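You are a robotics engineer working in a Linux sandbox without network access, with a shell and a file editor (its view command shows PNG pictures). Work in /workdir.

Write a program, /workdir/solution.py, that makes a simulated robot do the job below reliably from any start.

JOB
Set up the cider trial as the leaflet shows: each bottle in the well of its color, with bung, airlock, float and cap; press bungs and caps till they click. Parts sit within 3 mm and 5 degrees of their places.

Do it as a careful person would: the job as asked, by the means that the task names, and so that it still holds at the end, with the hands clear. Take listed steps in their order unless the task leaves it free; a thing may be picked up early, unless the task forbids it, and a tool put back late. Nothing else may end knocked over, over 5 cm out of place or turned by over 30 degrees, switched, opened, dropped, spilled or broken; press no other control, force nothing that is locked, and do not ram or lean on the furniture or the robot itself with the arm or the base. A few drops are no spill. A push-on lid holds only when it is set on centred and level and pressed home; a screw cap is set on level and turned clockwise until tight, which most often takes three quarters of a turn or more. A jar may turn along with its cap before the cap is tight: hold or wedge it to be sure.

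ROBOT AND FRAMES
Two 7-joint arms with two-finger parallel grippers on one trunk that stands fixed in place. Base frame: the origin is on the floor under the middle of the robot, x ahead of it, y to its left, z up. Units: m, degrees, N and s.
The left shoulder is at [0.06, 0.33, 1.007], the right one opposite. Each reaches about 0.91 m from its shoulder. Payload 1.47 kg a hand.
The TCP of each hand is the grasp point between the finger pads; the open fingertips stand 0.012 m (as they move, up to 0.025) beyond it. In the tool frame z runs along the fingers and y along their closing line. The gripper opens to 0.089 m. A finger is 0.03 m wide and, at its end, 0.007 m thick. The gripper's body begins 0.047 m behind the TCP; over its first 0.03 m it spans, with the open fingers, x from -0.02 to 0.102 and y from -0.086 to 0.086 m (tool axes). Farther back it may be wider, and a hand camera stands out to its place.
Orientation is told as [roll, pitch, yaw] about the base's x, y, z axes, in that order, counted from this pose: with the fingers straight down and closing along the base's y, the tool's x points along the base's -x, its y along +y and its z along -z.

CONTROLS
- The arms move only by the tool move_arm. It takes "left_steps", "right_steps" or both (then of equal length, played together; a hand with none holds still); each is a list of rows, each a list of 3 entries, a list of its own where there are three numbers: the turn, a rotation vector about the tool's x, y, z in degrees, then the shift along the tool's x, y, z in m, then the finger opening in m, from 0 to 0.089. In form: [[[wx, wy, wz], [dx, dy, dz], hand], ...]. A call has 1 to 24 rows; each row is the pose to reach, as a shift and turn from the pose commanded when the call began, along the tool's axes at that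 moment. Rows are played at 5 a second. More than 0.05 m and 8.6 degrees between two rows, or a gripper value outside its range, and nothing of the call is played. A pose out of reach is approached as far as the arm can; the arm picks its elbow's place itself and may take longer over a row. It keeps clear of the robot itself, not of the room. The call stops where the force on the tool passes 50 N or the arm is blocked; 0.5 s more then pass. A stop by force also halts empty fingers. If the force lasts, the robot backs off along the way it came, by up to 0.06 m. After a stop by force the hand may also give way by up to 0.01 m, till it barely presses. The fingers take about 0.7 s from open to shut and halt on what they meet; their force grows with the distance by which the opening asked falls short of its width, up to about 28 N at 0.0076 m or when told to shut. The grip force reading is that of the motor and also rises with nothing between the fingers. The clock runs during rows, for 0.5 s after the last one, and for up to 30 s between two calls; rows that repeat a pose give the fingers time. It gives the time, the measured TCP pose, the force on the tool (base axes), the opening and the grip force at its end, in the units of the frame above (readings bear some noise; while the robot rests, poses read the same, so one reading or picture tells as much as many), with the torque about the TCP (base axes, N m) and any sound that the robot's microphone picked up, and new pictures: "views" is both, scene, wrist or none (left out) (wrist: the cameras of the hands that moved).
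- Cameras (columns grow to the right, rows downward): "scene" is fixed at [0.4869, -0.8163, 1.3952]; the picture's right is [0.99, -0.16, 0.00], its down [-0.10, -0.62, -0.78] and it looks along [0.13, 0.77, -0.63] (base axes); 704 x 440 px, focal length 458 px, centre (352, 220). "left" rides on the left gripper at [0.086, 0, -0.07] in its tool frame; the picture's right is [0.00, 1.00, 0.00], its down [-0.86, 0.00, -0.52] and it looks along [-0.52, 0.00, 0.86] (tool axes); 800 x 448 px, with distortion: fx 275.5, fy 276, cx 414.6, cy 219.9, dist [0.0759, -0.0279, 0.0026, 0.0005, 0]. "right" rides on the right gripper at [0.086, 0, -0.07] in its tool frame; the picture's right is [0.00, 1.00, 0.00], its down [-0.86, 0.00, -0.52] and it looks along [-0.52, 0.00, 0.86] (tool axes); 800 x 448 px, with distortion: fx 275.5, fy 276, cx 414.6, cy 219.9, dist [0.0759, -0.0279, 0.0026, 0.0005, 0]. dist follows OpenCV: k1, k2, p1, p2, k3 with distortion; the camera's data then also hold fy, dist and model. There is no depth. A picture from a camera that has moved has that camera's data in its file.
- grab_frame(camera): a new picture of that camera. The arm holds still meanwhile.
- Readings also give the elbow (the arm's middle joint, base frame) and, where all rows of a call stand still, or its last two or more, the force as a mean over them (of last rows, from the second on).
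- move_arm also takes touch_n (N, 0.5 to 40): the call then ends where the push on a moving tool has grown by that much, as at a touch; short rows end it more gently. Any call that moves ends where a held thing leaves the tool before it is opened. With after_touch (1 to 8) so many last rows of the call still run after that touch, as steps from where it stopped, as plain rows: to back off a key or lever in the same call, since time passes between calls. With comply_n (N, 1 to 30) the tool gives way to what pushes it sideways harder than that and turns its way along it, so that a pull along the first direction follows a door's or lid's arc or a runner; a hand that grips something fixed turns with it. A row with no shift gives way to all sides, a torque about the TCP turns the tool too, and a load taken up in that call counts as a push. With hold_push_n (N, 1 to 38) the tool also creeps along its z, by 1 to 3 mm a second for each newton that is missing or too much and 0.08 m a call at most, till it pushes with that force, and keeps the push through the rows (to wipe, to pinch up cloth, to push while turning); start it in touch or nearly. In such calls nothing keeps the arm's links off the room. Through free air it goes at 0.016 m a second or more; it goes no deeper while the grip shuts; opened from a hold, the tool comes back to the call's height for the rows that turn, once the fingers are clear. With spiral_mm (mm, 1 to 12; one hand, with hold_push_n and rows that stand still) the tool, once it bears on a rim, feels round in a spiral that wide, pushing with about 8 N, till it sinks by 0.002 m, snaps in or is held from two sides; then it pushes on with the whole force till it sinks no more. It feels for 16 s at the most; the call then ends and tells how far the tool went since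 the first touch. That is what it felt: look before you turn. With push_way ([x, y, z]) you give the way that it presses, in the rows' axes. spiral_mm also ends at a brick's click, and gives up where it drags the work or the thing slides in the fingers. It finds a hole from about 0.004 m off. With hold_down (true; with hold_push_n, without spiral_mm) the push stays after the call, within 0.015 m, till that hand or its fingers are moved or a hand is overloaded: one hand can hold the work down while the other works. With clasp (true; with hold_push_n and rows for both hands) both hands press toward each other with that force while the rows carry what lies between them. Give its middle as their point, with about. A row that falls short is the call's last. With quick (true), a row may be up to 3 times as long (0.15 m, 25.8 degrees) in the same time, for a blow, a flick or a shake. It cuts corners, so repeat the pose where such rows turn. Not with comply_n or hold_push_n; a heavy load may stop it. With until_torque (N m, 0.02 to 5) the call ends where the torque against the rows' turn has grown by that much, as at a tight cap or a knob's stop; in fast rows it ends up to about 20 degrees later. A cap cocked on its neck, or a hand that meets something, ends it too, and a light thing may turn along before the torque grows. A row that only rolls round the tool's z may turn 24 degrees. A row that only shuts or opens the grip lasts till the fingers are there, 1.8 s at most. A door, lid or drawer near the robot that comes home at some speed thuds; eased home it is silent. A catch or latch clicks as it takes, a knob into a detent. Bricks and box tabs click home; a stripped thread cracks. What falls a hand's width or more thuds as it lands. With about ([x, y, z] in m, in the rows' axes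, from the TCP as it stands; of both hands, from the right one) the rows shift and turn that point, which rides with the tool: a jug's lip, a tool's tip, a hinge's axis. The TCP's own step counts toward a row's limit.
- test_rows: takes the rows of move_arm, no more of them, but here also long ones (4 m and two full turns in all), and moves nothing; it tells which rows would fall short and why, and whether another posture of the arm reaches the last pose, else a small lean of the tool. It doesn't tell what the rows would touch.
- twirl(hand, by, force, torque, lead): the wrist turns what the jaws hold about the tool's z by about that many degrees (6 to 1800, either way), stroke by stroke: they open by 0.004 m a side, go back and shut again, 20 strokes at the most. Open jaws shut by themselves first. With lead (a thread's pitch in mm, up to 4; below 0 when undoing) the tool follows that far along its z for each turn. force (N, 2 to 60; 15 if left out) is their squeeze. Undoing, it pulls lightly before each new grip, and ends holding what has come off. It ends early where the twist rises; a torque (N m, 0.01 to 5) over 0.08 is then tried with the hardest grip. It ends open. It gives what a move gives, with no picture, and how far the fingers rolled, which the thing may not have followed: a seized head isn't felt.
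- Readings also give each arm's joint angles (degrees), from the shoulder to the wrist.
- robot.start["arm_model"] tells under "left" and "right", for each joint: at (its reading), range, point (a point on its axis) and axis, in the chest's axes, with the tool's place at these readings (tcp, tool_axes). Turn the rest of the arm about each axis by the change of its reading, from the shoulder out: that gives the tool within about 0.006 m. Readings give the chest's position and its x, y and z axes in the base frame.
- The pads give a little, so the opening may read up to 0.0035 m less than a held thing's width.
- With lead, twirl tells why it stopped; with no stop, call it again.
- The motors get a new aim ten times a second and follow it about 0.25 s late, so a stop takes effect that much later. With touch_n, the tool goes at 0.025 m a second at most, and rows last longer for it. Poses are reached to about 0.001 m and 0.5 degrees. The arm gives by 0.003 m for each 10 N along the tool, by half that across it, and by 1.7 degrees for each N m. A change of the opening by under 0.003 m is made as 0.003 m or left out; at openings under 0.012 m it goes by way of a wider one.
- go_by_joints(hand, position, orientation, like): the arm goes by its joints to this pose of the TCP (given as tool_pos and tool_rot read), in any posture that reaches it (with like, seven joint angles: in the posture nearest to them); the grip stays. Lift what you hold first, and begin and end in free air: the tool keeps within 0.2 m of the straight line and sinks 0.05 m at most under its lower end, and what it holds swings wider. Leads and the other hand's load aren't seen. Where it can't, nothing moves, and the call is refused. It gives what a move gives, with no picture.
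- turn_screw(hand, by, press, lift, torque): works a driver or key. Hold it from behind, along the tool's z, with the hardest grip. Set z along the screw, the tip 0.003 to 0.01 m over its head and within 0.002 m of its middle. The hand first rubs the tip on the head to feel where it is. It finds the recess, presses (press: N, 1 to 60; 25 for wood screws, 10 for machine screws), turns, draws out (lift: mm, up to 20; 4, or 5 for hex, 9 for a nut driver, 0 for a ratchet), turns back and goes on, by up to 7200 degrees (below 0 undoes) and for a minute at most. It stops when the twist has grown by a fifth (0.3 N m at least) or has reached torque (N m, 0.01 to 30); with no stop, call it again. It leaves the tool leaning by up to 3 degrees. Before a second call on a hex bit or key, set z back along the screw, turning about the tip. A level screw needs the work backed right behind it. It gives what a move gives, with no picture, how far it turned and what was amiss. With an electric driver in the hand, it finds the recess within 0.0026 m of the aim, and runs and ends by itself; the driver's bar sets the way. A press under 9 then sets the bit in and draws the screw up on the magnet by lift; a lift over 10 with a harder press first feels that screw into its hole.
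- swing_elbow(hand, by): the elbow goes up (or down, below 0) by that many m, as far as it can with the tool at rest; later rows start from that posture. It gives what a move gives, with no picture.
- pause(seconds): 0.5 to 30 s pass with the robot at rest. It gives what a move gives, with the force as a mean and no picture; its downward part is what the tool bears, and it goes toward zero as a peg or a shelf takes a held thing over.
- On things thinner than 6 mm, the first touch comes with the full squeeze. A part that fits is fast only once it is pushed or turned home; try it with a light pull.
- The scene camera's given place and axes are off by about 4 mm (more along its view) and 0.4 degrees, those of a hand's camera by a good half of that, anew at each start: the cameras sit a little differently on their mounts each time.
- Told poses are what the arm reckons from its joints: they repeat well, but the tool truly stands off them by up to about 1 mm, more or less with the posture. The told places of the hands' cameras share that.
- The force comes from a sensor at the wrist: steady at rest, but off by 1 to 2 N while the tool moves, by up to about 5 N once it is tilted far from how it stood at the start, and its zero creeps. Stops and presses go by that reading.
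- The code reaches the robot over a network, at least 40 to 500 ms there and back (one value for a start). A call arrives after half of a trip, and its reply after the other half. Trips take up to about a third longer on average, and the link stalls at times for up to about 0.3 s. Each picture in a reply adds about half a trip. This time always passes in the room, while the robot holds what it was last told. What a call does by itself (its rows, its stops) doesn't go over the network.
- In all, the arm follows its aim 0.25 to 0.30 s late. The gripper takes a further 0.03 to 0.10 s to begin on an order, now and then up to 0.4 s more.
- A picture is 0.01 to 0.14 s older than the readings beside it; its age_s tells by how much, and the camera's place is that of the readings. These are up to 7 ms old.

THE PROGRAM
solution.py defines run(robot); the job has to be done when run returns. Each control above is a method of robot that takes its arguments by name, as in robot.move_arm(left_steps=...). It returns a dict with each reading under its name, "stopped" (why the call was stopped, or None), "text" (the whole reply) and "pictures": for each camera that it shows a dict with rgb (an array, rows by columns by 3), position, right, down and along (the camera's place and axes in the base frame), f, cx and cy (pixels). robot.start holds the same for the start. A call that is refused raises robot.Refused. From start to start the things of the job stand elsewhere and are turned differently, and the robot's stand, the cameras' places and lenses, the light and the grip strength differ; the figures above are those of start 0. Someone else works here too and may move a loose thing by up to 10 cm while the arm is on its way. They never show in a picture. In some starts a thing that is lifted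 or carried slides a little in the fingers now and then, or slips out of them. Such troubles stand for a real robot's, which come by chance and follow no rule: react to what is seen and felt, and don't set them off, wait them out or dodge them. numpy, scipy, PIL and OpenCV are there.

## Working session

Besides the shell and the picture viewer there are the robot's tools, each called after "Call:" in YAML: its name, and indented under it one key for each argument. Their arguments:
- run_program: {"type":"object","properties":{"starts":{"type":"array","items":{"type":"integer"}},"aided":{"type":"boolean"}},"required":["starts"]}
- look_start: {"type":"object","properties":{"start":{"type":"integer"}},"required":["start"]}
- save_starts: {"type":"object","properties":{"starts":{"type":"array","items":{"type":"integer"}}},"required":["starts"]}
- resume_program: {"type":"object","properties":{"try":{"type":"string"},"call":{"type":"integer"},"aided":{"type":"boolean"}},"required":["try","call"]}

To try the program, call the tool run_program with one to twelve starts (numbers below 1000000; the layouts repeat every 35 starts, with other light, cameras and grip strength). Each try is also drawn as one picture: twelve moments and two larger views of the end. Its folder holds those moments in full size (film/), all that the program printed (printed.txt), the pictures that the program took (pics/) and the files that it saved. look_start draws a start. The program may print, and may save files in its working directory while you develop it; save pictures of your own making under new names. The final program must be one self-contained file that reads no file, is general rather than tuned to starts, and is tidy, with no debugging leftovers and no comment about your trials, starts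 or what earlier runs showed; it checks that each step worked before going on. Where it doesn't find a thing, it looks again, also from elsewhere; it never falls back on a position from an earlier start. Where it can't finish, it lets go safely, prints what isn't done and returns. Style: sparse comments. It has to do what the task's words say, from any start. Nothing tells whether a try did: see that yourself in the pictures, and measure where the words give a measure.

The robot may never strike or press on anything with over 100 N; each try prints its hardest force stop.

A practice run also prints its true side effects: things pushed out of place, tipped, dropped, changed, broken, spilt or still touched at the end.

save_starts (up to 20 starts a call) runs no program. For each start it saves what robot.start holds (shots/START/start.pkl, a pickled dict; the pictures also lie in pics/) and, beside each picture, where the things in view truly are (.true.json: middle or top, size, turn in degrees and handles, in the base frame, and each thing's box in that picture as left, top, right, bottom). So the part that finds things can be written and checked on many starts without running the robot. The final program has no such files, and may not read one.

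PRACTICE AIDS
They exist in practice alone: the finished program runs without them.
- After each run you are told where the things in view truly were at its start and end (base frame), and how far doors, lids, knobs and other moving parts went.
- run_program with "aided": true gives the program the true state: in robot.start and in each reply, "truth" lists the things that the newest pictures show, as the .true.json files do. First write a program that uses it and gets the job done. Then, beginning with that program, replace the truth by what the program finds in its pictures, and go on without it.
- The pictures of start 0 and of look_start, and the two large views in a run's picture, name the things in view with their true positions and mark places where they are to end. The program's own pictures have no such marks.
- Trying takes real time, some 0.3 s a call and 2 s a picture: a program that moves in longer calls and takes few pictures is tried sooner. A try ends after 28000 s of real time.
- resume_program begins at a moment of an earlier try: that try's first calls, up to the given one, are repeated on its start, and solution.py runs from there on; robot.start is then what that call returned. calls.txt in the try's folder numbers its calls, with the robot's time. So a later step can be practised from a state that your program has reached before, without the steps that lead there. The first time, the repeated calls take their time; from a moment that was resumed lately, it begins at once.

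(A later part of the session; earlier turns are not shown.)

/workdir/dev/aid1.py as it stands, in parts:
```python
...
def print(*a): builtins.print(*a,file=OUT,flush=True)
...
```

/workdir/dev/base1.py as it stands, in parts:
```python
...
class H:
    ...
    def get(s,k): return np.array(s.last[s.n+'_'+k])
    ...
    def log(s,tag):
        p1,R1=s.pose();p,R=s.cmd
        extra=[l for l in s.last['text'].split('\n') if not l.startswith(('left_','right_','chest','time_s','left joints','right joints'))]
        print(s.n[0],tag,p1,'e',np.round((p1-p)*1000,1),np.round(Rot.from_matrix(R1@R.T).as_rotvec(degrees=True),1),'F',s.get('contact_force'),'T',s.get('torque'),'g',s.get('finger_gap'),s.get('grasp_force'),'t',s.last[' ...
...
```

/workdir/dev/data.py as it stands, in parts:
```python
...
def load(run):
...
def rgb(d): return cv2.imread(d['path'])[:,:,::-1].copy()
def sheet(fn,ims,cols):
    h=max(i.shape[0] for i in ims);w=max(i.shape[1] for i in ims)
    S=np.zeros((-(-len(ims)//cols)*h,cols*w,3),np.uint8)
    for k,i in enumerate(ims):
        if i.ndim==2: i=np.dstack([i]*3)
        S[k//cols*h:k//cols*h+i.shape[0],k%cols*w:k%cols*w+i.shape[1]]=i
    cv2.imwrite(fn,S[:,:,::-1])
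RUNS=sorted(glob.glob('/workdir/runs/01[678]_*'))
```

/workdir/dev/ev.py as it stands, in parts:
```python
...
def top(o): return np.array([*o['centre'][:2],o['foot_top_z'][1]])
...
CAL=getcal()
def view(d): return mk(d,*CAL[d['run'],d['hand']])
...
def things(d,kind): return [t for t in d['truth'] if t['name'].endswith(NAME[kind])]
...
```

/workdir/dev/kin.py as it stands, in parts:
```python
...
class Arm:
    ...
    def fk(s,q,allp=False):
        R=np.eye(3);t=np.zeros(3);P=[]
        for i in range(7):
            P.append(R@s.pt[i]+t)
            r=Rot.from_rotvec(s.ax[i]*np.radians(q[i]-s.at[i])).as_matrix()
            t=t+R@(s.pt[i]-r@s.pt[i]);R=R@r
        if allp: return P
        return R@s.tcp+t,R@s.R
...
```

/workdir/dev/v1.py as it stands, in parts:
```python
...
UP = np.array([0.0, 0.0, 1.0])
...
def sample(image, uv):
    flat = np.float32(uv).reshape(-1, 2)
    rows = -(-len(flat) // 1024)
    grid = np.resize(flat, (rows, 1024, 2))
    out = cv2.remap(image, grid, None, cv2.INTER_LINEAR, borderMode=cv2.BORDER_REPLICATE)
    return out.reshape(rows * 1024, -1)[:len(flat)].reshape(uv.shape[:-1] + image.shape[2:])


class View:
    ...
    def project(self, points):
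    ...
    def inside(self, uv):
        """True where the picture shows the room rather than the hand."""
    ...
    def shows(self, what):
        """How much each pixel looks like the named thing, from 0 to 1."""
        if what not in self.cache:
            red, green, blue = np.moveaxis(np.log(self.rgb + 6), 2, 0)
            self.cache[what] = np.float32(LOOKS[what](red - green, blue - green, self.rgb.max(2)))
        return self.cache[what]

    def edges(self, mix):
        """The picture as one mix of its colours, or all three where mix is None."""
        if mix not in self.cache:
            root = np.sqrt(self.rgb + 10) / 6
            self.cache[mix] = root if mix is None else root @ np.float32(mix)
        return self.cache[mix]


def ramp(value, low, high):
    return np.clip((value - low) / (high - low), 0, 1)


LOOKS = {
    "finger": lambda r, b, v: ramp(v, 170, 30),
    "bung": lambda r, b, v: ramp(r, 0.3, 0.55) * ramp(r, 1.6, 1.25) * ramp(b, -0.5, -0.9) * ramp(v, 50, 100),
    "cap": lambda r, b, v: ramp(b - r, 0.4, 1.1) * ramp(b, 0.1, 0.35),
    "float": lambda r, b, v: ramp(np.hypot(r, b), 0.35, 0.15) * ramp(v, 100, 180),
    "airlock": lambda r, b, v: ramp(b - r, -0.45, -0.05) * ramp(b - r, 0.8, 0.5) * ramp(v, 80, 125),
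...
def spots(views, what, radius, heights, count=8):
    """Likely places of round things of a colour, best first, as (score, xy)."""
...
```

```bash
cd /workdir; cat dev/ev.py dev/data.py dev/t4.py dev/t2.py; cat dev/kin.py; ls runs
```

```text
from data import *
from v1 import *
np.set_printoptions(suppress=True,precision=2,linewidth=200)
def mk(d,mount=np.zeros(6),gains=np.ones(3)):
    c=d['hand'];r=d['read'];p=dict(d);p['rgb']=rgb(d)
    return View(p,np.array(r[c+'_tool_pos']),Rotation.from_euler('xyz',r[c+'_tool_rot'],degrees=True).as_matrix()@FLIP,r[c+'_finger_gap'],mount,gains)
WOOD=np.array([180,143,93.])
def gains_of(D,c):
    d=[d for d in D if d['hand']==c and d['tag']=='over'][1];v=mk(d)
    X,Y=np.meshgrid(np.arange(.55,.85,.01),np.arange(-.25,.2,.01));P=np.stack([X,Y,X*0+.74],-1).reshape(-1,3)
    px=sample(v.rgb,v.project(P));px=px[(px[:,0]>1.3*px[:,2])&(px[:,0]>50)];return WOOD/np.median(px,0)
def top(o): return np.array([*o['centre'][:2],o['foot_top_z'][1]])
def getcal():
    if not os.path.exists('/workdir/dev/cal.pkl'):
        C={}
        for r in RUNS:
            D=load(r)
            for c in('left','right'):
                g=gains_of(D,c);C[r,c]=(calibrate([mk(d,gains=g) for d in D if d['hand']==c and d['tag'] in('over','block')])[0],g)
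        pickle.dump(C,open('/workdir/dev/cal.pkl','wb'))
    return pickle.load(open('/workdir/dev/cal.pkl','rb'))
CAL=getcal()
def view(d): return mk(d,*CAL[d['run'],d['hand']])
NAME={'bottle':'bottle','bung':'rubber bung','airlock':'airlock','float':'airlock float','cap':'dust cap'}
def things(d,kind): return [t for t in d['truth'] if t['name'].endswith(NAME[kind])]
def closest(d,kind,p): return min(things(d,kind),key=lambda t:np.linalg.norm(top(t)[:len(p)]-p))
def crop(v,p,w=50,s=4,marks=()):
    u=v.project(p).round().astype(int);im=cv2.getRectSubPix(np.clip(v.lens['rgb']*1.,0,255).astype(np.uint8),(2*w+1,2*w+1),(float(u[0]),float(u[1])))
    im=cv2.resize(im,None,fx=s,fy=s,interpolation=cv2.INTER_CUBIC)
    for P in marks:
        for q in (v.project(P)-u+w+.5)*s-.5: cv2.circle(im,(int(round(q[0])),int(round(q[1]))),1,(255,0,255),-1)
    return im
import pickle,numpy as np,cv2,glob,os
def load(run):
    L=pickle.load(open(run+'/log.pkl','rb'));out=[];last={}
    files=sorted(f for f in glob.glob(run+'/pics/*.png') if not os.path.basename(f).startswith('000'));n=0
    for i,e in enumerate(L):
        if 'time_s' in e: last=e
        for c,p in e['pics'].items():
            d={k:(np.array(v) if isinstance(v,(list,tuple)) else v) for k,v in p.items()}
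            d.update(path=files[n],tag=e['tag'],truth=e['truth'],hand=c,read=last,i=i,run=run);out.append(d);assert c in files[n];n+=1
    return out
def rgb(d): return cv2.imread(d['path'])[:,:,::-1].copy()
def sheet(fn,ims,cols):
    h=max(i.shape[0] for i in ims);w=max(i.shape[1] for i in ims)
    S=np.zeros((-(-len(ims)//cols)*h,cols*w,3),np.uint8)
    for k,i in enumerate(ims):
        if i.ndim==2: i=np.dstack([i]*3)
        S[k//cols*h:k//cols*h+i.shape[0],k%cols*w:k%cols*w+i.shape[1]]=i
    cv2.imwrite(fn,S[:,:,::-1])
RUNS=sorted(glob.glob('/workdir/runs/01[678]_*'))
from ev import *
import time,sys
FAR={'bottle':[(None,[rings((.025,.043),(.029,.062),(.029,.103))],0)],'airlock':[((-.5,0,1.5),[rings((.0167,0),(.0167,.05))],0),((-.2,0,1.5),[rings((.0167,0))],0)],'float':[((.5,.5,.5),FLOAT.body,0)]}
for r in RUNS:
    D=load(r);O=[d for d in D if d['tag']=='over'];V=[view(d) for d in O];t0=time.time();s=r[-2:]
    for kind,rad,hs,z in((BOTTLE,.025,(.77,.8,.83),.883),(BUNG,.017,(.77,),.776),(AIRLOCK,.015,(.79,.805,.82),.829),(FLOAT,.012,(.765,.785),.79),(CAP,.018,(.755,),.76)):
        C=spots(V,kind.name,rad,hs,10);T=[top(o) for o in things(O[0],kind.name)]
        F=[measure(kind,V,np.r_[c[1],z],rad*.7,.003,FAR.get(kind.name)) for c in C]
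        dist=np.array([[np.linalg.norm((f[0]-t)[:2]) for t in T] for f in F]);good=dist.min(1)<.01;sc=np.array([f[1] for f in F])
        s+=' |%s n%d e%.0f z%.0f %.2f/%.2f'%(kind.name[:2],good.sum(),dist.min(0).max()*1000,max([f[0][2]-z for f,g in zip(F,good) if g]+[0],key=abs)*1000,sc[good].min(initial=1),sc[~good].max(initial=0))
    print(s,'%.1fs'%(time.time()-t0))
from ev import *
import collections
exec(open('t1.py').read().split('exec(')[0])
E=collections.defaultdict(list)
for r in RUNS:
    D=load(r);row=[]
    for i,d in enumerate(D):
        t=d['tag'].split();kind=t[0]
        if t[-1] not in('target',) or kind=='bung': continue
        v=view(d);o=closest(d,kind,v.tcp[:2]);p=top(o)
        pose=lambda x:(x[:3],np.eye(3))
        x,q=fit([part_sight(v,v.edges(w),pp,so,pose) for w,pp,so in M[kind]],p,[.003,.003,.0005],.005)
        row.append((d['hand'][0],kind[:2],1000*(x-v.tcp)@v.tool[:,1],1000*(p-v.tcp)@v.tool[:,1],q))
    print(r[-7:],*['%s %.1f(%.1f) sd %.1f q %.2f |'%(h,np.mean(a:=[x[2] for x in row if x[0]==h]),np.mean([x[3] for x in row if x[0]==h]),np.std(a),min(x[4] for x in row if x[0]==h)) for h in 'lr' if any(x[0]==h for x in row)])
import numpy as np, pickle
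from scipy.spatial.transform import Rotation as Rot
from scipy.optimize import least_squares
R0=np.diag([-1.,1,-1])
def rot_of(rpy): return Rot.from_euler('xyz',rpy,degrees=True).as_matrix()@R0
def rpy_of(R): return Rot.from_matrix(R@R0).as_euler('xyz',degrees=True)
def aim(az,tilt):
    a,t=np.radians([az,tilt])
    h=np.array([np.cos(a),np.sin(a),0]);u=np.array([0,0,1.])
    z=h*np.sin(t)-u*np.cos(t); x=h*np.cos(t)+u*np.sin(t)
    return np.column_stack([x,np.cross(z,x),z])
class Arm:
    def __init__(s,m,chest):
        s.at=np.array(m['at']);s.rng=np.array(m['range']);s.pt=np.array(m['point'])+chest;s.ax=np.array(m['axis']);s.ax/=np.linalg.norm(s.ax,axis=1)[:,None]
        s.tcp=np.array(m['tcp'])+chest;s.R=np.array(m['tool_axes']).T
    def fk(s,q,allp=False):
        R=np.eye(3);t=np.zeros(3);P=[]
        for i in range(7):
            P.append(R@s.pt[i]+t)
            r=Rot.from_rotvec(s.ax[i]*np.radians(q[i]-s.at[i])).as_matrix()
            t=t+R@(s.pt[i]-r@s.pt[i]);R=R@r
        if allp: return P
        return R@s.tcp+t,R@s.R
    def ik(s,p,R,q0,w=1e-5):
        def f(q):
            a,b=s.fk(q)
            return np.r_[a-p,0.2*Rot.from_matrix(b@R.T).as_rotvec(),w*(q-q0)]
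        r=least_squares(f,np.clip(q0,s.rng[:,0]+1,s.rng[:,1]-1),bounds=(s.rng[:,0],s.rng[:,1]))
        return r.x,np.linalg.norm(r.fun[:6])
def load(s=0):
    d=pickle.load(open(f'/workdir/shots/{s}/start.pkl','rb'))
    return {h:Arm(d['arm_model'][h],np.array(d['chest position'])) for h in('left','right')}
002_start1
004_start0
005_start0
006_start0
007_start3
008_start3
009_start3
010_start27
011_start3
012_start3
013_start3
014_start3
015_start3
016_start22
017_start1
017_start2
017_start4
017_start5
017_start6
017_start7
018_start10
018_start11
018_start12
018_start13
018_start14
018_start15
018_start16
018_start17
018_start18
018_start19
018_start8
018_start9
```

View /workdir/start0/pics/000_scene.png

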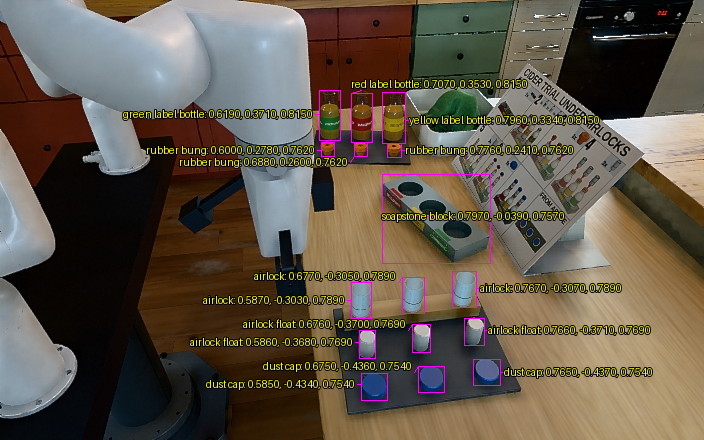

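```bash
cd /workdir/dev; python - <<'E'
s=open('v1.py').read()
s=s.replace("rows = -(-len(flat) // 1024)","rows = len(flat) // 1024 + 1")
open('v1.py','w').write(s)
E
time python t4.py
```

```text
22 |bo n3 e5 z2 0.59/0.49 |bu n3 e2 z1 0.69/0.34 |ai n3 e2 z0 0.77/0.28 |fl n3 e2 z-1 0.62/0.33 |ca n3 e2 z-2 0.83/0.00 1.2s
t1 |bo n3 e2 z2 0.72/0.42 |bu n3 e1 z3 0.78/0.39 |ai n3 e2 z2 0.71/0.21 |fl n3 e2 z-0 0.50/0.29 |ca n3 e2 z-2 0.58/0.00 1.2s
t2 |bo n3 e4 z2 0.64/0.42 |bu n3 e2 z-1 0.88/0.30 |ai n3 e2 z2 0.69/0.28 |fl n3 e2 z-2 0.59/0.46 |ca n3 e2 z-2 0.76/0.00 1.1s
t4 |bo n3 e3 z-1 0.67/0.48 |bu n3 e1 z2 0.89/0.39 |ai n3 e0 z-1 0.66/0.27 |fl n3 e2 z-3 0.51/0.32 |ca n3 e1 z-5 0.65/0.00 1.1s
t5 |bo n3 e5 z1 0.66/0.42 |bu n3 e2 z1 0.86/0.28 |ai n3 e1 z2 0.60/0.40 |fl n3 e1 z2 0.54/0.29 |ca n3 e2 z1 0.68/0.00 1.1s
t6 |bo n3 e2 z3 0.70/0.45 |bu n3 e2 z1 0.90/0.37 |ai n3 e1 z2 0.72/0.24 |fl n3 e1 z1 0.62/0.31 |ca n3 e2 z1 0.67/0.00 1.1s
t7 |bo n3 e3 z4 0.66/0.40 |bu n3 e2 z-1 0.99/0.27 |ai n1 e75 z-2 0.80/0.27 |fl n3 e1 z-3 0.63/0.34 |ca n3 e2 z-5 0.73/0.00 1.1s
10 |bo n3 e1 z1 0.68/0.39 |bu n3 e1 z2 0.71/0.37 |ai n3 e2 z1 0.57/0.23 |fl n3 e2 z1 0.47/0.40 |ca n3 e2 z1 0.63/0.00 1.1s
11 |bo n3 e4 z5 0.76/0.48 |bu n3 e1 z4 0.83/0.28 |ai n3 e2 z1 0.73/0.30 |fl n3 e2 z-1 0.50/0.32 |ca n3 e2 z-1 0.68/0.00 1.1s
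12 |bo n3 e2 z-1 0.64/0.37 |bu n3 e1 z2 0.78/0.33 |ai n0 e65 z0 1.00/0.22 |fl n3 e1 z1 0.63/0.31 |ca n3 e1 z1 0.76/0.00 1.1s
13 |bo n3 e1 z-2 0.71/0.45 |bu n3 e1 z0 0.91/0.37 |ai n3 e1 z3 0.83/0.40 |fl n3 e2 z2 0.65/0.33 |ca n3 e2 z3 0.70/0.00 1.1s
14 |bo n3 e5 z2 0.64/0.42 |bu n3 e2 z0 0.83/0.33 |ai n3 e2 z0 0.69/0.21 |fl n3 e2 z-1 0.43/0.30 |ca n3 e2 z-2 0.54/0.00 1.1s
15 |bo n3 e1 z-1 0.74/0.45 |bu n3 e1 z1 0.97/0.30 |ai n3 e2 z1 0.82/0.27 |fl n3 e2 z-1 0.65/0.37 |ca n3 e1 z-1 0.76/0.00 1.1s
16 |bo n3 e3 z2 0.71/0.40 |bu n3 e1 z-2 0.89/0.40 |ai n3 e2 z0 0.77/0.20 |fl n3 e2 z-1 0.60/0.31 |ca n3 e2 z-1 0.84/0.00 1.1s
17 |bo n3 e2 z3 0.65/0.47 |bu n3 e2 z-1 0.93/0.34 |ai n3 e1 z2 0.81/0.27 |fl n3 e1 z1 0.69/0.48 |ca n3 e1 z1 0.84/0.00 1.1s
18 |bo n3 e3 z3 0.71/0.49 |bu n3 e1 z2 0.99/0.39 |ai n2 e59 z2 0.81/0.24 |fl n3 e1 z1 0.64/0.32 |ca n3 e1 z-1 0.79/0.00 1.2s
19 |bo n3 e3 z3 0.73/0.48 |bu n3 e1 z0 0.97/0.32 |ai n1 e111 z1 0.81/0.26 |fl n3 e0 z0 0.65/0.33 |ca n3 e1 z-1 0.77/0.00 1.1s
t8 |bo n3 e3 z3 0.71/0.43 |bu n3 e1 z0 0.98/0.37 |ai n3 e0 z2 0.75/0.26 |fl n3 e1 z1 0.69/0.42 |ca n3 e1 z1 0.83/0.00 1.1s
t9 |bo n3 e3 z-3 0.74/0.47 |bu n3 e2 z-0 0.97/0.39 |ai n3 e1 z1 0.71/0.27 |fl n3 e1 z-3 0.58/0.44 |ca n3 e2 z-4 0.71/0.00 1.1s
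real	0m23.164s
user	0m27.281s
sys	0m0.136s
```

```bash
cd /workdir/dev; cat > t5.py <<'E'
from ev import *
ims=[]
for r in [x for x in RUNS if x.endswith(('start7','start12','start19','start8'))]:
    D=load(r);O=[d for d in D if d['tag']=='over'];v=view(O[2]);T=[top(o) for o in things(O[0],'airlock')]
    u=v.project(T[1]).astype(int)
    sl=(slice(max(0,u[1]-80),u[1]+120),slice(u[0]-110,u[0]+110))
    ims+= [cv2.resize(np.clip(v.rgb[sl],0,255).astype(np.uint8),None,fx=1.5,fy=1.5),cv2.resize((v.shows('airlock')[sl]*255).astype(np.uint8),None,fx=1.5,fy=1.5)]
    print(r,CAL[r,'right'][1],[ (sample(v.rgb,v.project(t-[0,0,.02])[None])) for t in T])
sheet('/workdir/pics/a.png',ims,4)
E
python t5.py
```

```text
/workdir/runs/017_start7 [0.96 0.96 1.01] [array([[63.88, 65.8 , 61.25]], dtype=float32), array([[110.56, 112.13, 103.54]], dtype=float32), array([[103.49, 108.76,  98.69]], dtype=float32)]
/workdir/runs/018_start12 [1.   1.   0.97] [array([[92.48, 96.28, 93.5 ]], dtype=float32), array([[101.27, 105.15, 100.66]], dtype=float32), array([[ 96.82, 105.04, 101.38]], dtype=float32)]
/workdir/runs/018_start19 [0.99 0.96 0.93] [array([[102.34, 107.25, 104.39]], dtype=float32), array([[106.07, 111.83, 108.55]], dtype=float32), array([[104.87, 114.12, 110.09]], dtype=float32)]
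/workdir/runs/018_start8 [1.05 1.04 1.09] [array([[106.51, 119.74, 124.53]], dtype=float32), array([[119.46, 132.69, 137.15]], dtype=float32), array([[118.18, 136.33, 145.04]], dtype=float32)]
```

View /workdir/pics/a.png

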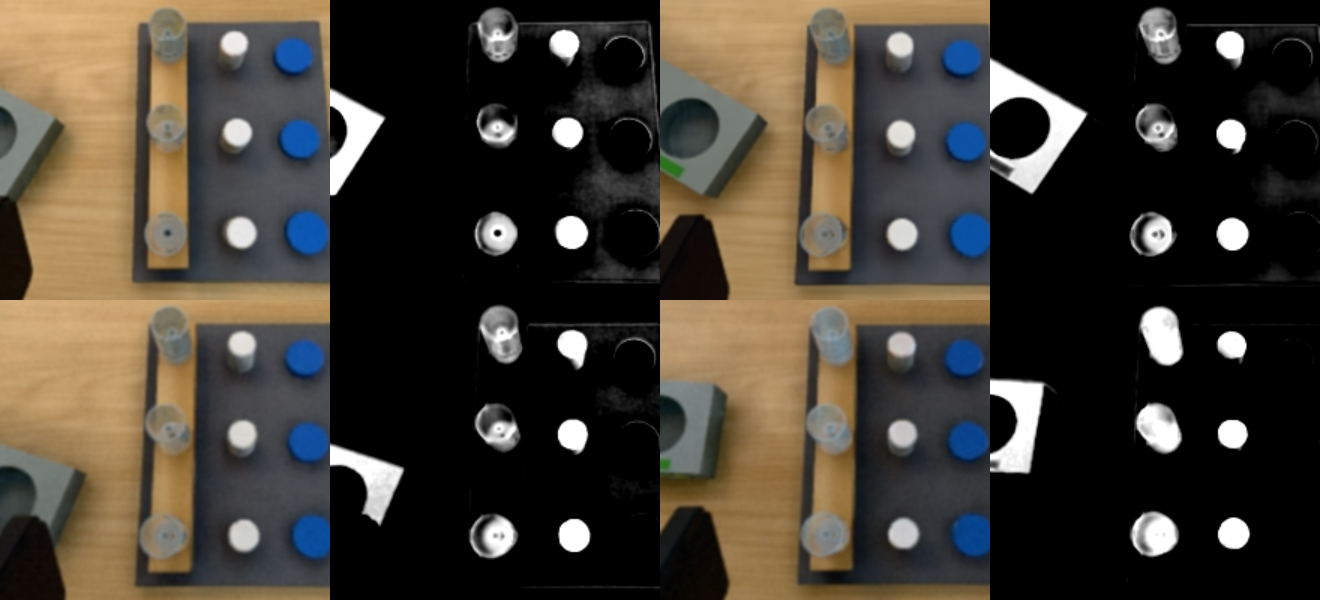

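```bash
cd /workdir/dev; cat > t5.py <<'E'
from ev import *
import v1
v1.LOOKS['airlock']=lambda r,b,v: ramp(b-r,-0.5,-0.15)*ramp(b-r,0.8,0.5)*ramp(v,78,105)*ramp(v,200,170)
for r in RUNS:
    D=load(r);O=[d for d in D if d['tag']=='over'];V=[view(d) for d in O];T=np.array([top(o) for o in things(O[0],'airlock')])
    C=spots(V,'airlock',.015,(.79,.805,.82),40)
    print(r[-2:],len(C),[(i,round(c[0],2),int(1000*np.linalg.norm(T[:,:2]-c[1],axis=1).min())) for i,c in enumerate(C) if np.linalg.norm(T[:,:2]-c[1],axis=1).min()<.015])
E
python t5.py
```

```text
22 40 [(0, 0.61, 2), (1, 0.55, 5), (2, 0.53, 6)]
t1 40 [(0, 0.62, 1), (1, 0.54, 4), (2, 0.53, 3)]
t2 40 [(0, 0.53, 2), (1, 0.5, 2), (2, 0.48, 1)]
t4 40 [(0, 0.6, 2), (1, 0.52, 1), (2, 0.5, 2)]
t5 40 [(0, 0.61, 2), (1, 0.57, 2), (2, 0.53, 1)]
t6 40 [(0, 0.6, 4), (1, 0.53, 1), (2, 0.51, 4)]
t7 40 [(0, 0.53, 3), (1, 0.42, 0), (3, 0.41, 5)]
10 40 [(0, 0.42, 2), (4, 0.38, 7), (5, 0.36, 7)]
11 40 [(0, 0.6, 2), (1, 0.54, 4), (2, 0.53, 4)]
12 40 [(3, 0.34, 2), (17, 0.29, 4), (34, 0.24, 4)]
13 40 [(0, 0.61, 1), (1, 0.55, 1), (2, 0.53, 5)]
14 40 [(0, 0.62, 1), (1, 0.53, 2), (2, 0.53, 3)]
15 40 [(0, 0.61, 1), (1, 0.55, 4), (2, 0.53, 5)]
16 40 [(0, 0.6, 2), (1, 0.52, 1), (2, 0.51, 1)]
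17 40 [(10, 0.34, 4), (21, 0.3, 11)]
18 40 [(0, 0.52, 5), (1, 0.52, 2), (2, 0.44, 4)]
19 40 [(0, 0.57, 2), (2, 0.48, 4), (3, 0.46, 4)]
t8 40 [(0, 0.53, 2), (1, 0.46, 4), (2, 0.44, 4)]
t9 40 [(0, 0.59, 2), (1, 0.5, 1), (2, 0.48, 2)]
```

```bash
cd /workdir/dev; cat > t5.py <<'E'
from ev import *
import v1
for r in RUNS:
    D=load(r);O=[d for d in D if d['tag']=='over'];V=[view(d) for d in O];T=np.array([top(o) for o in things(O[0],'airlock')])
    out=[]
    for var in range(3):
        for v in V:
            red,green,blue=np.moveaxis(np.log(v.rgb+6),2,0);rr,b,val=red-green,blue-green,v.rgb.max(2)
            B=v.rgb[...,2];med=cv2.medianBlur(np.uint8(np.clip(B,0,255)),61)+5.
            glow=(B+5)/med
            v.cache['airlock']=np.float32([ramp(glow,1.08,1.35)*ramp(B,190,160)*ramp(b-rr,.8,.5),ramp(glow,1.05,1.3)*ramp(B,200,170)*ramp(b-rr,.8,.5)*ramp(b-rr,-.7,-.3),ramp(glow,1.1,1.25)*ramp(B,200,170)*ramp(b-rr,.8,.5)*ramp(v.rgb.max(2),70,90)][var])
        C=spots(V,'airlock',.015,(.79,.805,.82),40)
        out.append([(i,round(c[0],2),int(1000*np.linalg.norm(T[:,:2]-c[1],axis=1).min())) for i,c in enumerate(C) if np.linalg.norm(T[:,:2]-c[1],axis=1).min()<.015])
    print(r[-2:],*out)
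E
python t5.py
```

```text
22 [(0, 0.58, 1), (2, 0.51, 6), (3, 0.5, 2)] [(0, 0.6, 2), (1, 0.53, 5), (2, 0.53, 6)] [(1, 0.57, 1), (2, 0.52, 6), (3, 0.5, 2)]
t1 [(1, 0.53, 2), (3, 0.44, 3), (11, 0.38, 4)] [(0, 0.57, 5), (1, 0.48, 6), (2, 0.43, 4)] [(0, 0.55, 2), (3, 0.45, 3), (4, 0.44, 4)]
t2 [(5, 0.42, 4), (6, 0.4, 4), (8, 0.39, 4)] [(0, 0.52, 2), (1, 0.48, 1), (2, 0.48, 3)] [(2, 0.48, 4), (3, 0.48, 2), (4, 0.44, 4)]
t4 [(1, 0.54, 5), (6, 0.42, 5)] [(0, 0.58, 2), (1, 0.45, 2), (13, 0.31, 5)] [(1, 0.55, 2), (3, 0.45, 5), (24, 0.32, 1)]
t5 [(0, 0.57, 2), (2, 0.5, 2), (4, 0.48, 2)] [(0, 0.61, 4), (1, 0.54, 2), (2, 0.5, 1)] [(1, 0.57, 1), (2, 0.51, 2), (3, 0.5, 5)]
t6 [(8, 0.4, 4), (19, 0.31, 2), (26, 0.27, 4)] [(0, 0.44, 4), (6, 0.37, 1), (9, 0.33, 4)] [(4, 0.41, 4), (12, 0.35, 1), (13, 0.33, 4)]
t7 [(1, 0.52, 3), (4, 0.47, 3)] [(0, 0.56, 2), (1, 0.5, 0)] [(1, 0.54, 2), (2, 0.51, 3)]
10 [(11, 0.37, 4), (21, 0.33, 11), (26, 0.3, 13)] [(0, 0.42, 2), (6, 0.37, 10), (7, 0.37, 4)] [(6, 0.41, 4), (15, 0.37, 11), (16, 0.36, 7)]
11 [(0, 0.58, 2), (2, 0.48, 1), (8, 0.41, 4)] [(0, 0.61, 2), (1, 0.51, 4), (2, 0.45, 4)] [(0, 0.58, 1), (3, 0.48, 2), (4, 0.46, 1)]
12 [(20, 0.34, 2), (39, 0.26, 4)] [(5, 0.36, 2), (11, 0.29, 4)] [(21, 0.34, 4), (33, 0.27, 4)]
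13 [(0, 0.61, 1), (1, 0.54, 3), (4, 0.46, 5)] [(0, 0.63, 1), (1, 0.56, 1), (2, 0.49, 5)] [(0, 0.61, 1), (1, 0.54, 3), (3, 0.5, 1)]
14 [(0, 0.62, 1), (1, 0.54, 3), (11, 0.37, 1)] [(0, 0.63, 1), (1, 0.54, 3), (3, 0.41, 1)] [(0, 0.61, 1), (1, 0.54, 3), (4, 0.42, 1)]
15 [(0, 0.59, 3), (2, 0.48, 5), (3, 0.47, 2)] [(0, 0.61, 6), (1, 0.51, 4), (2, 0.5, 5)] [(0, 0.58, 3), (2, 0.5, 5), (4, 0.48, 4)]
16 [(1, 0.53, 2), (4, 0.45, 5)] [(0, 0.57, 2), (1, 0.48, 2), (28, 0.26, 8)] [(0, 0.54, 2), (2, 0.48, 5)]
17 [] [(8, 0.34, 4), (16, 0.3, 11)] [(32, 0.31, 7)]
18 [(6, 0.41, 2), (14, 0.36, 4)] [(0, 0.46, 2), (4, 0.4, 4), (29, 0.23, 8)] [(4, 0.43, 2), (9, 0.4, 4)]
19 [(0, 0.55, 2), (12, 0.39, 2)] [(0, 0.57, 2), (3, 0.44, 4), (31, 0.25, 8)] [(0, 0.56, 2), (4, 0.42, 5)]
t8 [(8, 0.41, 4), (17, 0.37, 11), (18, 0.36, 7)] [(0, 0.52, 2), (2, 0.44, 1), (3, 0.43, 1)] [(1, 0.46, 4), (5, 0.43, 2), (10, 0.41, 4)]
t9 [(2, 0.5, 0), (8, 0.42, 3), (12, 0.4, 0)] [(0, 0.58, 0), (1, 0.49, 1), (2, 0.48, 2)] [(0, 0.56, 0), (3, 0.48, 2), (4, 0.47, 1)]
```

```bash
cd /workdir/dev; cat > t5.py <<'E'
from ev import *
import v1,time
FINE=np.stack(np.meshgrid(np.arange(0.45,0.96,0.0015),np.arange(-0.66,0.66,0.0015),[0.0],indexing="ij"),-1)[:,:,0]
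def circles(views,mix,radius,z,eps):
    r=np.arange(-16,17)*0.0015;w=r[:,None]+1j*r
    k=np.exp(-.5*((abs(w)-radius)/.0015)**2)*np.exp(2j*np.angle(w));k/=abs(k).sum()
    tot=wt=0
    for v in views:
        uv=v.project(FINE+z*UP);im=sample(v.edges(mix),uv);seen=np.float32(v.inside(uv))
        gx,gy=np.gradient(im);n=seen/(gx*gx+gy*gy+eps**2)
        s=cv2.filter2D((gx*gx-gy*gy)*n,-1,k.real)+cv2.filter2D(2*gx*gy*n,-1,k.imag)
        d=np.linalg.norm(FINE+z*UP-v.eye,axis=2);w_=cv2.filter2D(seen,-1,abs(k))*(0.3/d)**4
        tot=tot+s*w_;wt=wt+w_
    return tot/(wt+0.2)
for r in RUNS:
    D=load(r);O=[d for d in D if d['tag']=='over'];V=[view(d) for d in O];T=np.array([top(o) for o in things(O[0],'airlock')])
    out=[];t0=time.time()
    for eps in (0.02,0.05):
        S=circles(V,(-.2,0,1.5),.016,.829,eps);C=[]
        for i in range(20):
            b=FINE[np.unravel_index(S.argmax(),S.shape)];C.append((S.max(),b[:2]));S[np.linalg.norm(FINE-b,axis=2)<.02]=0
        out.append([(i,round(float(c[0]),2),int(1000*np.linalg.norm(T[:,:2]-c[1],axis=1).min())) for i,c in enumerate(C) if np.linalg.norm(T[:,:2]-c[1],axis=1).min()<.015])
    print(r[-2:],*out,round(time.time()-t0,1))
E
python t5.py
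```

```text
22 [(2, 0.61, 0), (5, 0.51, 2), (6, 0.44, 0)] [(3, 0.54, 0), (5, 0.43, 2), (6, 0.39, 0)] 0.7
t1 [(1, 0.63, 1), (5, 0.53, 1), (6, 0.53, 0)] [(3, 0.55, 1), (5, 0.44, 0), (6, 0.43, 1)] 0.6
t2 [(4, 0.55, 0), (6, 0.46, 2), (7, 0.45, 1)] [(5, 0.5, 0), (6, 0.4, 3), (7, 0.39, 1)] 0.6
t4 [(3, 0.56, 0), (5, 0.52, 0), (6, 0.49, 1)] [(4, 0.49, 0), (7, 0.41, 2), (8, 0.4, 1)] 0.6
t5 [(4, 0.54, 3), (6, 0.46, 2), (7, 0.44, 2)] [(5, 0.48, 2), (6, 0.4, 2), (7, 0.38, 2)] 0.7
t6 [(2, 0.59, 2), (5, 0.52, 3), (6, 0.49, 2)] [(3, 0.52, 2), (5, 0.42, 3), (6, 0.42, 2)] 0.6
t7 [(2, 0.58, 0), (5, 0.53, 2), (6, 0.48, 2)] [(3, 0.52, 0), (5, 0.45, 2), (7, 0.38, 0)] 0.7
10 [(4, 0.55, 1), (5, 0.45, 0), (7, 0.41, 0)] [(4, 0.49, 1), (5, 0.4, 0), (7, 0.38, 1)] 0.6
11 [(2, 0.59, 0), (5, 0.5, 2), (7, 0.46, 1)] [(4, 0.51, 0), (6, 0.4, 2), (7, 0.39, 1)] 0.6
12 [(2, 0.58, 1), (5, 0.51, 1), (6, 0.51, 2)] [(4, 0.52, 1), (5, 0.44, 1), (7, 0.4, 0)] 0.6
13 [(3, 0.57, 1), (5, 0.47, 0), (6, 0.45, 2)] [(3, 0.51, 1), (6, 0.39, 0), (7, 0.37, 2)] 0.6
14 [(2, 0.61, 0), (5, 0.51, 0), (6, 0.49, 1)] [(3, 0.55, 0), (5, 0.42, 0), (7, 0.41, 1)] 0.7
15 [(2, 0.62, 0), (5, 0.53, 1), (6, 0.48, 0)] [(3, 0.54, 0), (5, 0.44, 1), (6, 0.41, 1)] 0.7
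16 [(3, 0.59, 0), (5, 0.52, 1), (7, 0.49, 2)] [(4, 0.52, 1), (6, 0.43, 1), (7, 0.42, 1)] 0.7
17 [(4, 0.55, 1), (6, 0.51, 2), (7, 0.44, 0)] [(5, 0.49, 1), (6, 0.48, 0), (8, 0.4, 0)] 0.7
18 [(2, 0.59, 0), (5, 0.5, 2), (7, 0.48, 1)] [(3, 0.53, 0), (6, 0.41, 2), (7, 0.41, 0)] 0.7
19 [(2, 0.59, 2), (4, 0.52, 2), (6, 0.5, 1)] [(3, 0.53, 2), (5, 0.43, 1), (6, 0.42, 2)] 0.7
t8 [(4, 0.55, 2), (6, 0.48, 2), (8, 0.43, 0)] [(4, 0.5, 2), (6, 0.43, 2), (8, 0.38, 0)] 0.7
t9 [(2, 0.58, 2), (5, 0.49, 3), (7, 0.46, 0)] [(4, 0.51, 2), (6, 0.41, 3), (7, 0.39, 0)] 0.7
```

```bash
cd /workdir/dev
python - <<'E'
from ev import *
import kin
A=kin.load(0)
for h in A: print(h,A[h].rng.tolist())
a=A['right'];print(np.array(a.fk(np.zeros(7),True)).round(3),a.fk(np.zeros(7)))
for r in RUNS:
    for d in load(r):
        if d['tag'].endswith('lost'):
            k=d['tag'].split()[0]
            for t in things(d,k):
                if t['tilt']>10: print(r[-7:],d['path'][-18:],t)
E
grep -h -B1 -A1 "LOST" ../runs/01[678]*/out.txt ../runs/01[67]*/printed.txt | grep -E "SLIP|LOST" | cut -c1-170
python - <<'E'
import json,glob,numpy as np
for s in range(0,35,1):
    f=glob.glob(f'/workdir/shots/{s}/pics/*scene*.true.json')
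    if not f: continue
    T=json.load(open(f[0]));T=T if isinstance(T,list) else T.get('things',T)
    if s==0: print([t['name'] for t in T]); 
    b=[t for t in T if 'block' in t['name']][0];print(s,b['centre'][:2],b['yaw'],end=' | ')
E
```

```text
left [[-175.0, 175.0], [-116.0, 118.0], [-175.0, 175.0], [-3.0, 181.0], [-175.0, 175.0], [-95.0, 178.0], [-175.0, 175.0]]
right [[-175.0, 175.0], [-116.0, 118.0], [-175.0, 175.0], [-3.0, 181.0], [-175.0, 175.0], [-95.0, 178.0], [-175.0, 175.0]]
[[ 0.06 -0.33  1.01]
 [ 0.06 -0.33  1.01]
 [ 0.06 -0.33  1.3 ]
 [ 0.11 -0.33  1.3 ]
 [ 0.04 -0.33  1.64]
 [ 0.04 -0.33  1.64]
 [-0.04 -0.33  1.74]] (array([-0.04, -0.33,  1.89]), array([[-1.,  0.,  0.],
       [-0., -1.,  0.],
       [ 0.,  0.,  1.]]))
start22 pics/623_right.png {'name': 'dust cap', 'centre': [0.755, -0.332, 0.754], 'size': [0.039, 0.039, 0.012], 'yaw': 94.0, 'tilt': 180, 'foot_top_z': [0.748, 0.76]}
start22 pics/625_right.png {'name': 'dust cap', 'centre': [0.755, -0.332, 0.754], 'size': [0.039, 0.039, 0.012], 'yaw': 94.0, 'tilt': 180, 'foot_top_z': [0.748, 0.76]}
_start1 pics/130_right.png {'name': 'rubber bung', 'centre': [0.539, 0.037, 0.756], 'size': [0.036, 0.036, 0.028], 'yaw': -121.0, 'tilt': 70, 'foot_top_z': [0.727, 0.785]}
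_start1 pics/132_right.png {'name': 'rubber bung', 'centre': [0.54, 0.036, 0.755], 'size': [0.036, 0.036, 0.028], 'yaw': -116.0, 'tilt': 65, 'foot_top_z': [0.726, 0.784]}
_start2 pics/440_right.png {'name': 'dust cap', 'centre': [0.581, -0.413, 0.754], 'size': [0.039, 0.039, 0.012], 'yaw': 171.0, 'tilt': 180, 'foot_top_z': [0.748, 0.76]}
_start2 pics/442_right.png {'name': 'dust cap', 'centre': [0.581, -0.413, 0.754], 'size': [0.039, 0.039, 0.012], 'yaw': 171.0, 'tilt': 180, 'foot_top_z': [0.748, 0.76]}
_start9 /pics/226_left.png {'name': 'rubber bung', 'centre': [0.785, 0.28, 0.763], 'size': [0.036, 0.036, 0.028], 'yaw': -118.0, 'tilt': 64, 'foot_top_z': [0.737, 0.789]}
_start9 /pics/229_left.png {'name': 'rubber bung', 'centre': [0.785, 0.28, 0.763], 'size': [0.036, 0.036, 0.028], 'yaw': -118.0, 'tilt': 64, 'foot_top_z': [0.737, 0.789]}
   SLIP bottle lift1 [  1.7   0.1 -32.4] tilt 0 gap 0.0264 t 50.0 None
   LOST [0.6, 0.372, 0.815] 0 from [0.598 0.372 0.883]
   SLIP float lift2 [  -0.3    1.9 -113.8] tilt 0 gap 0.0 t 490.6 stopped in row 4 (right hand): the held thing left the tool; the commanded pose is now the measured one
   LOST [0.774, -0.346, 0.769] 0 from [ 0.775 -0.345  0.79 ]
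   SLIP bung lift1 [  9.3 -25.2 -28.6] tilt 64 gap 0.0 t 324.2 stopped in row 5 (left hand): the held thing left the tool; the commanded pose is now the measured one
   LOST [0.785, 0.28, 0.763] 64 from [0.772 0.257 0.776]
   SLIP bottle lift1 [ -0.7  -1.4 -30.2] tilt 0 gap 0.0045 t 102.2 stopped in row 5 (right hand): the held thing left the tool; the commanded pose is now the measured one
   LOST [0.6, 0.02, 0.807] 0 from [0.601 0.02  0.875]
   SLIP cap carry [ -17.7   -4.7 -230.3] tilt 178 gap 0.0 t 910.6 stopped in row 3 (right hand): the held thing left the tool; the commanded pose is now the measured one
   LOST in carry [0.755, -0.332, 0.754] 180
   SLIP bung carry [-101.4  -32.7 -170.4] tilt 85 gap 0.0 t 160.8 stopped in row 7 (right hand): the held thing left the tool; the commanded pose is now the measured one
   LOST in carry [0.54, 0.036, 0.755] 65
   SLIP cap lift2 [ -13.8   -1.5 -229.8] tilt 175 gap 0.0 t 601.5 stopped in row 8 (right hand): the held thing left the tool; the commanded pose is now the measured one
   LOST [0.581, -0.413, 0.754] 180 from [ 0.593 -0.42   0.76 ]
   SLIP cap lift2 [  -6.4  -12.7 -180.7] tilt 0 gap 0.0 t 605.9 stopped in row 6 (right hand): the held thing left the tool; the commanded pose is now the measured one
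   LOST [0.762, -0.431, 0.754] 0 from [ 0.767 -0.445  0.76 ]
['soapstone block', 'red label bottle', 'airlock', 'airlock float', 'yellow label bottle', 'airlock', 'airlock float', 'green label bottle', 'airlock', 'airlock float', 'rubber bung', 'dust cap', 'rubber bung', 'dust cap', 'rubber bung', 'dust cap']
0 [0.797, -0.039] -70.0 | 1 [0.721, -0.085] -91.0 | 2 [0.747, -0.003] -100.0 | 3 [0.742, -0.037] -95.0 | 4 [0.76, -0.002] -81.0 | 5 [0.739, -0.08] -101.0 | 6 [0.725, -0.065] -90.0 | 7 [0.718, -0.064] -118.0 | 8 [0.703, -0.024] -93.0 | 9 [0.718, -0.009] -109.0 | 10 [0.749, 0.018] -91.0 | 11 [0.761, 0.002] -91.0 | 12 [0.737, -0.068] -120.0 | 13 [0.726, -0.053] -82.0 | 14 [0.744, 0.01] -93.0 | 15 [0.746, -0.082] -82.0 | 16 [0.706, 0.024] -105.0 | 17 [0.727, -0.036] -92.0 | 18 [0.71, -0.053] -85.0 | 19 [0.655, -0.048] -108.0 | 20 [0.689, -0.021] -119.0 | 21 [0.693, 0.006] -91.0 | 22 [0.815, -0.072] -79.0 | 23 [0.77, 0.003] -67.0 | 24 [0.697, 0.02] -67.0 | 25 [0.693, -0.017] -62.0 | 26 [0.748, -0.024] -92.0 | 27 [0.787, -0.014] -95.0 | 28 [0.684, -0.078] -107.0 | 29 [0.73, -0.072] -101.0 | 30 [0.745, -0.038] -110.0 | 31 [0.728, -0.072] -73.0 | 32 [0.714, -0.046] -78.0 | 33 [0.672, -0.066] -70.0 | 34 [0.798, -0.015] -83.0 | 
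```

```bash
cd /workdir/dev; cat > t6.py <<'E'
from ev import *
ims=[]
for r in [x for x in RUNS if x.endswith(('start12',))]:
    D=load(r)
    for tg in('target','above'):
      for k in ('bottle','bung','airlock','float','cap'):
        d=[d for d in D if d['tag']==k+' '+tg][1];im=rgb(d)[20:400,290:550];ims.append(im)
sheet('/workdir/pics/a.png',ims,5)
E
python t6.py; grep -h -A1 PRESS ../runs/018_start1[0-2]/out.txt | cut -c1-190 | head -24
```

```text
   PRESS bung right r 0.74 0/0.2/-1.3 3/0.8/-2.4 7/-1.7/-2.4 11/-1.7/-2.4 13/0.0/-2.6 17/-1.8/-3.1 16/0.9/-6.7 20/-1.0/-6.7 
     at [0.748, -0.067, 0.882] 0 [0.868, 0.896]
--
   PRESS bung left r 0.73 1/-0.3/-0.9 4/0.1/-1.0 9/-2.8/-1.0 12/-1.6/-1.1 15/-0.9/-1.1 18/-1.2/-1.8 22/-1.0/-2.1 21/-0.0/-6.4 24/-0.9/-6.5 
     at [0.751, 0.103, 0.882] 0 [0.868, 0.896]
--
   PRESS bung left r 0.76 3/0.5/-0.8 6/0.7/-0.9 10/-1.0/-0.9 13/-1.4/-1.0 16/-0.6/-1.1 20/-2.2/-1.3 22/-1.7/-1.6 25/-0.8/-2.1 28/-1.5/-2.5 28/1.1/-6.5 3/-1.0/-6.4 stopped in row 4 (left hand
     at [0.748, 0.019, 0.882] 0 [0.868, 0.896]
--
   PRESS cap left r 0.73 2/0.6/0.8 6/0.2/0.7 9/-0.7/0.6 12/-0.1/0.4 15/-0.8/0.3 18/-0.2/0.4 22/0.3/0.3 25/-1.3/-0.9 
     at [0.751, 0.103, 0.949] 0 [0.943, 0.955]
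--
   PRESS cap left r 0.76 2/-0.4/0.9 6/0.1/0.8 9/-0.7/0.5 12/0.5/-0.6 
     at [0.748, 0.018, 0.949] 0 [0.943, 0.955]
--
   PRESS cap right r 0.74 3/-0.4/0.1 6/0.7/-0.0 9/0.2/-0.1 12/-0.7/-1.2 
     at [0.748, -0.067, 0.949] 0 [0.943, 0.955]
--
   PRESS bung right r 0.74 -0/0.2/-1.1 4/0.2/-2.2 7/0.9/-2.3 11/-1.3/-2.3 14/-0.8/-2.5 16/-2.0/-2.8 20/-2.7/-3.5 19/1.4/-7.6 23/1.1/-7.7 
     at [0.76, -0.084, 0.882] 1 [0.868, 0.897]
--
   PRESS bung left r 0.74 2/-0.3/-0.3 4/0.0/-1.7 7/-1.1/-1.7 11/-1.5/-1.8 14/-2.3/-1.9 17/-1.7/-2.2 20/-2.1/-3.2 23/-1.5/-3.6 23/1.5/-7.2 27/-0.9/-7.3 
     at [0.763, 0.088, 0.882] 0 [0.868, 0.896]
--
```

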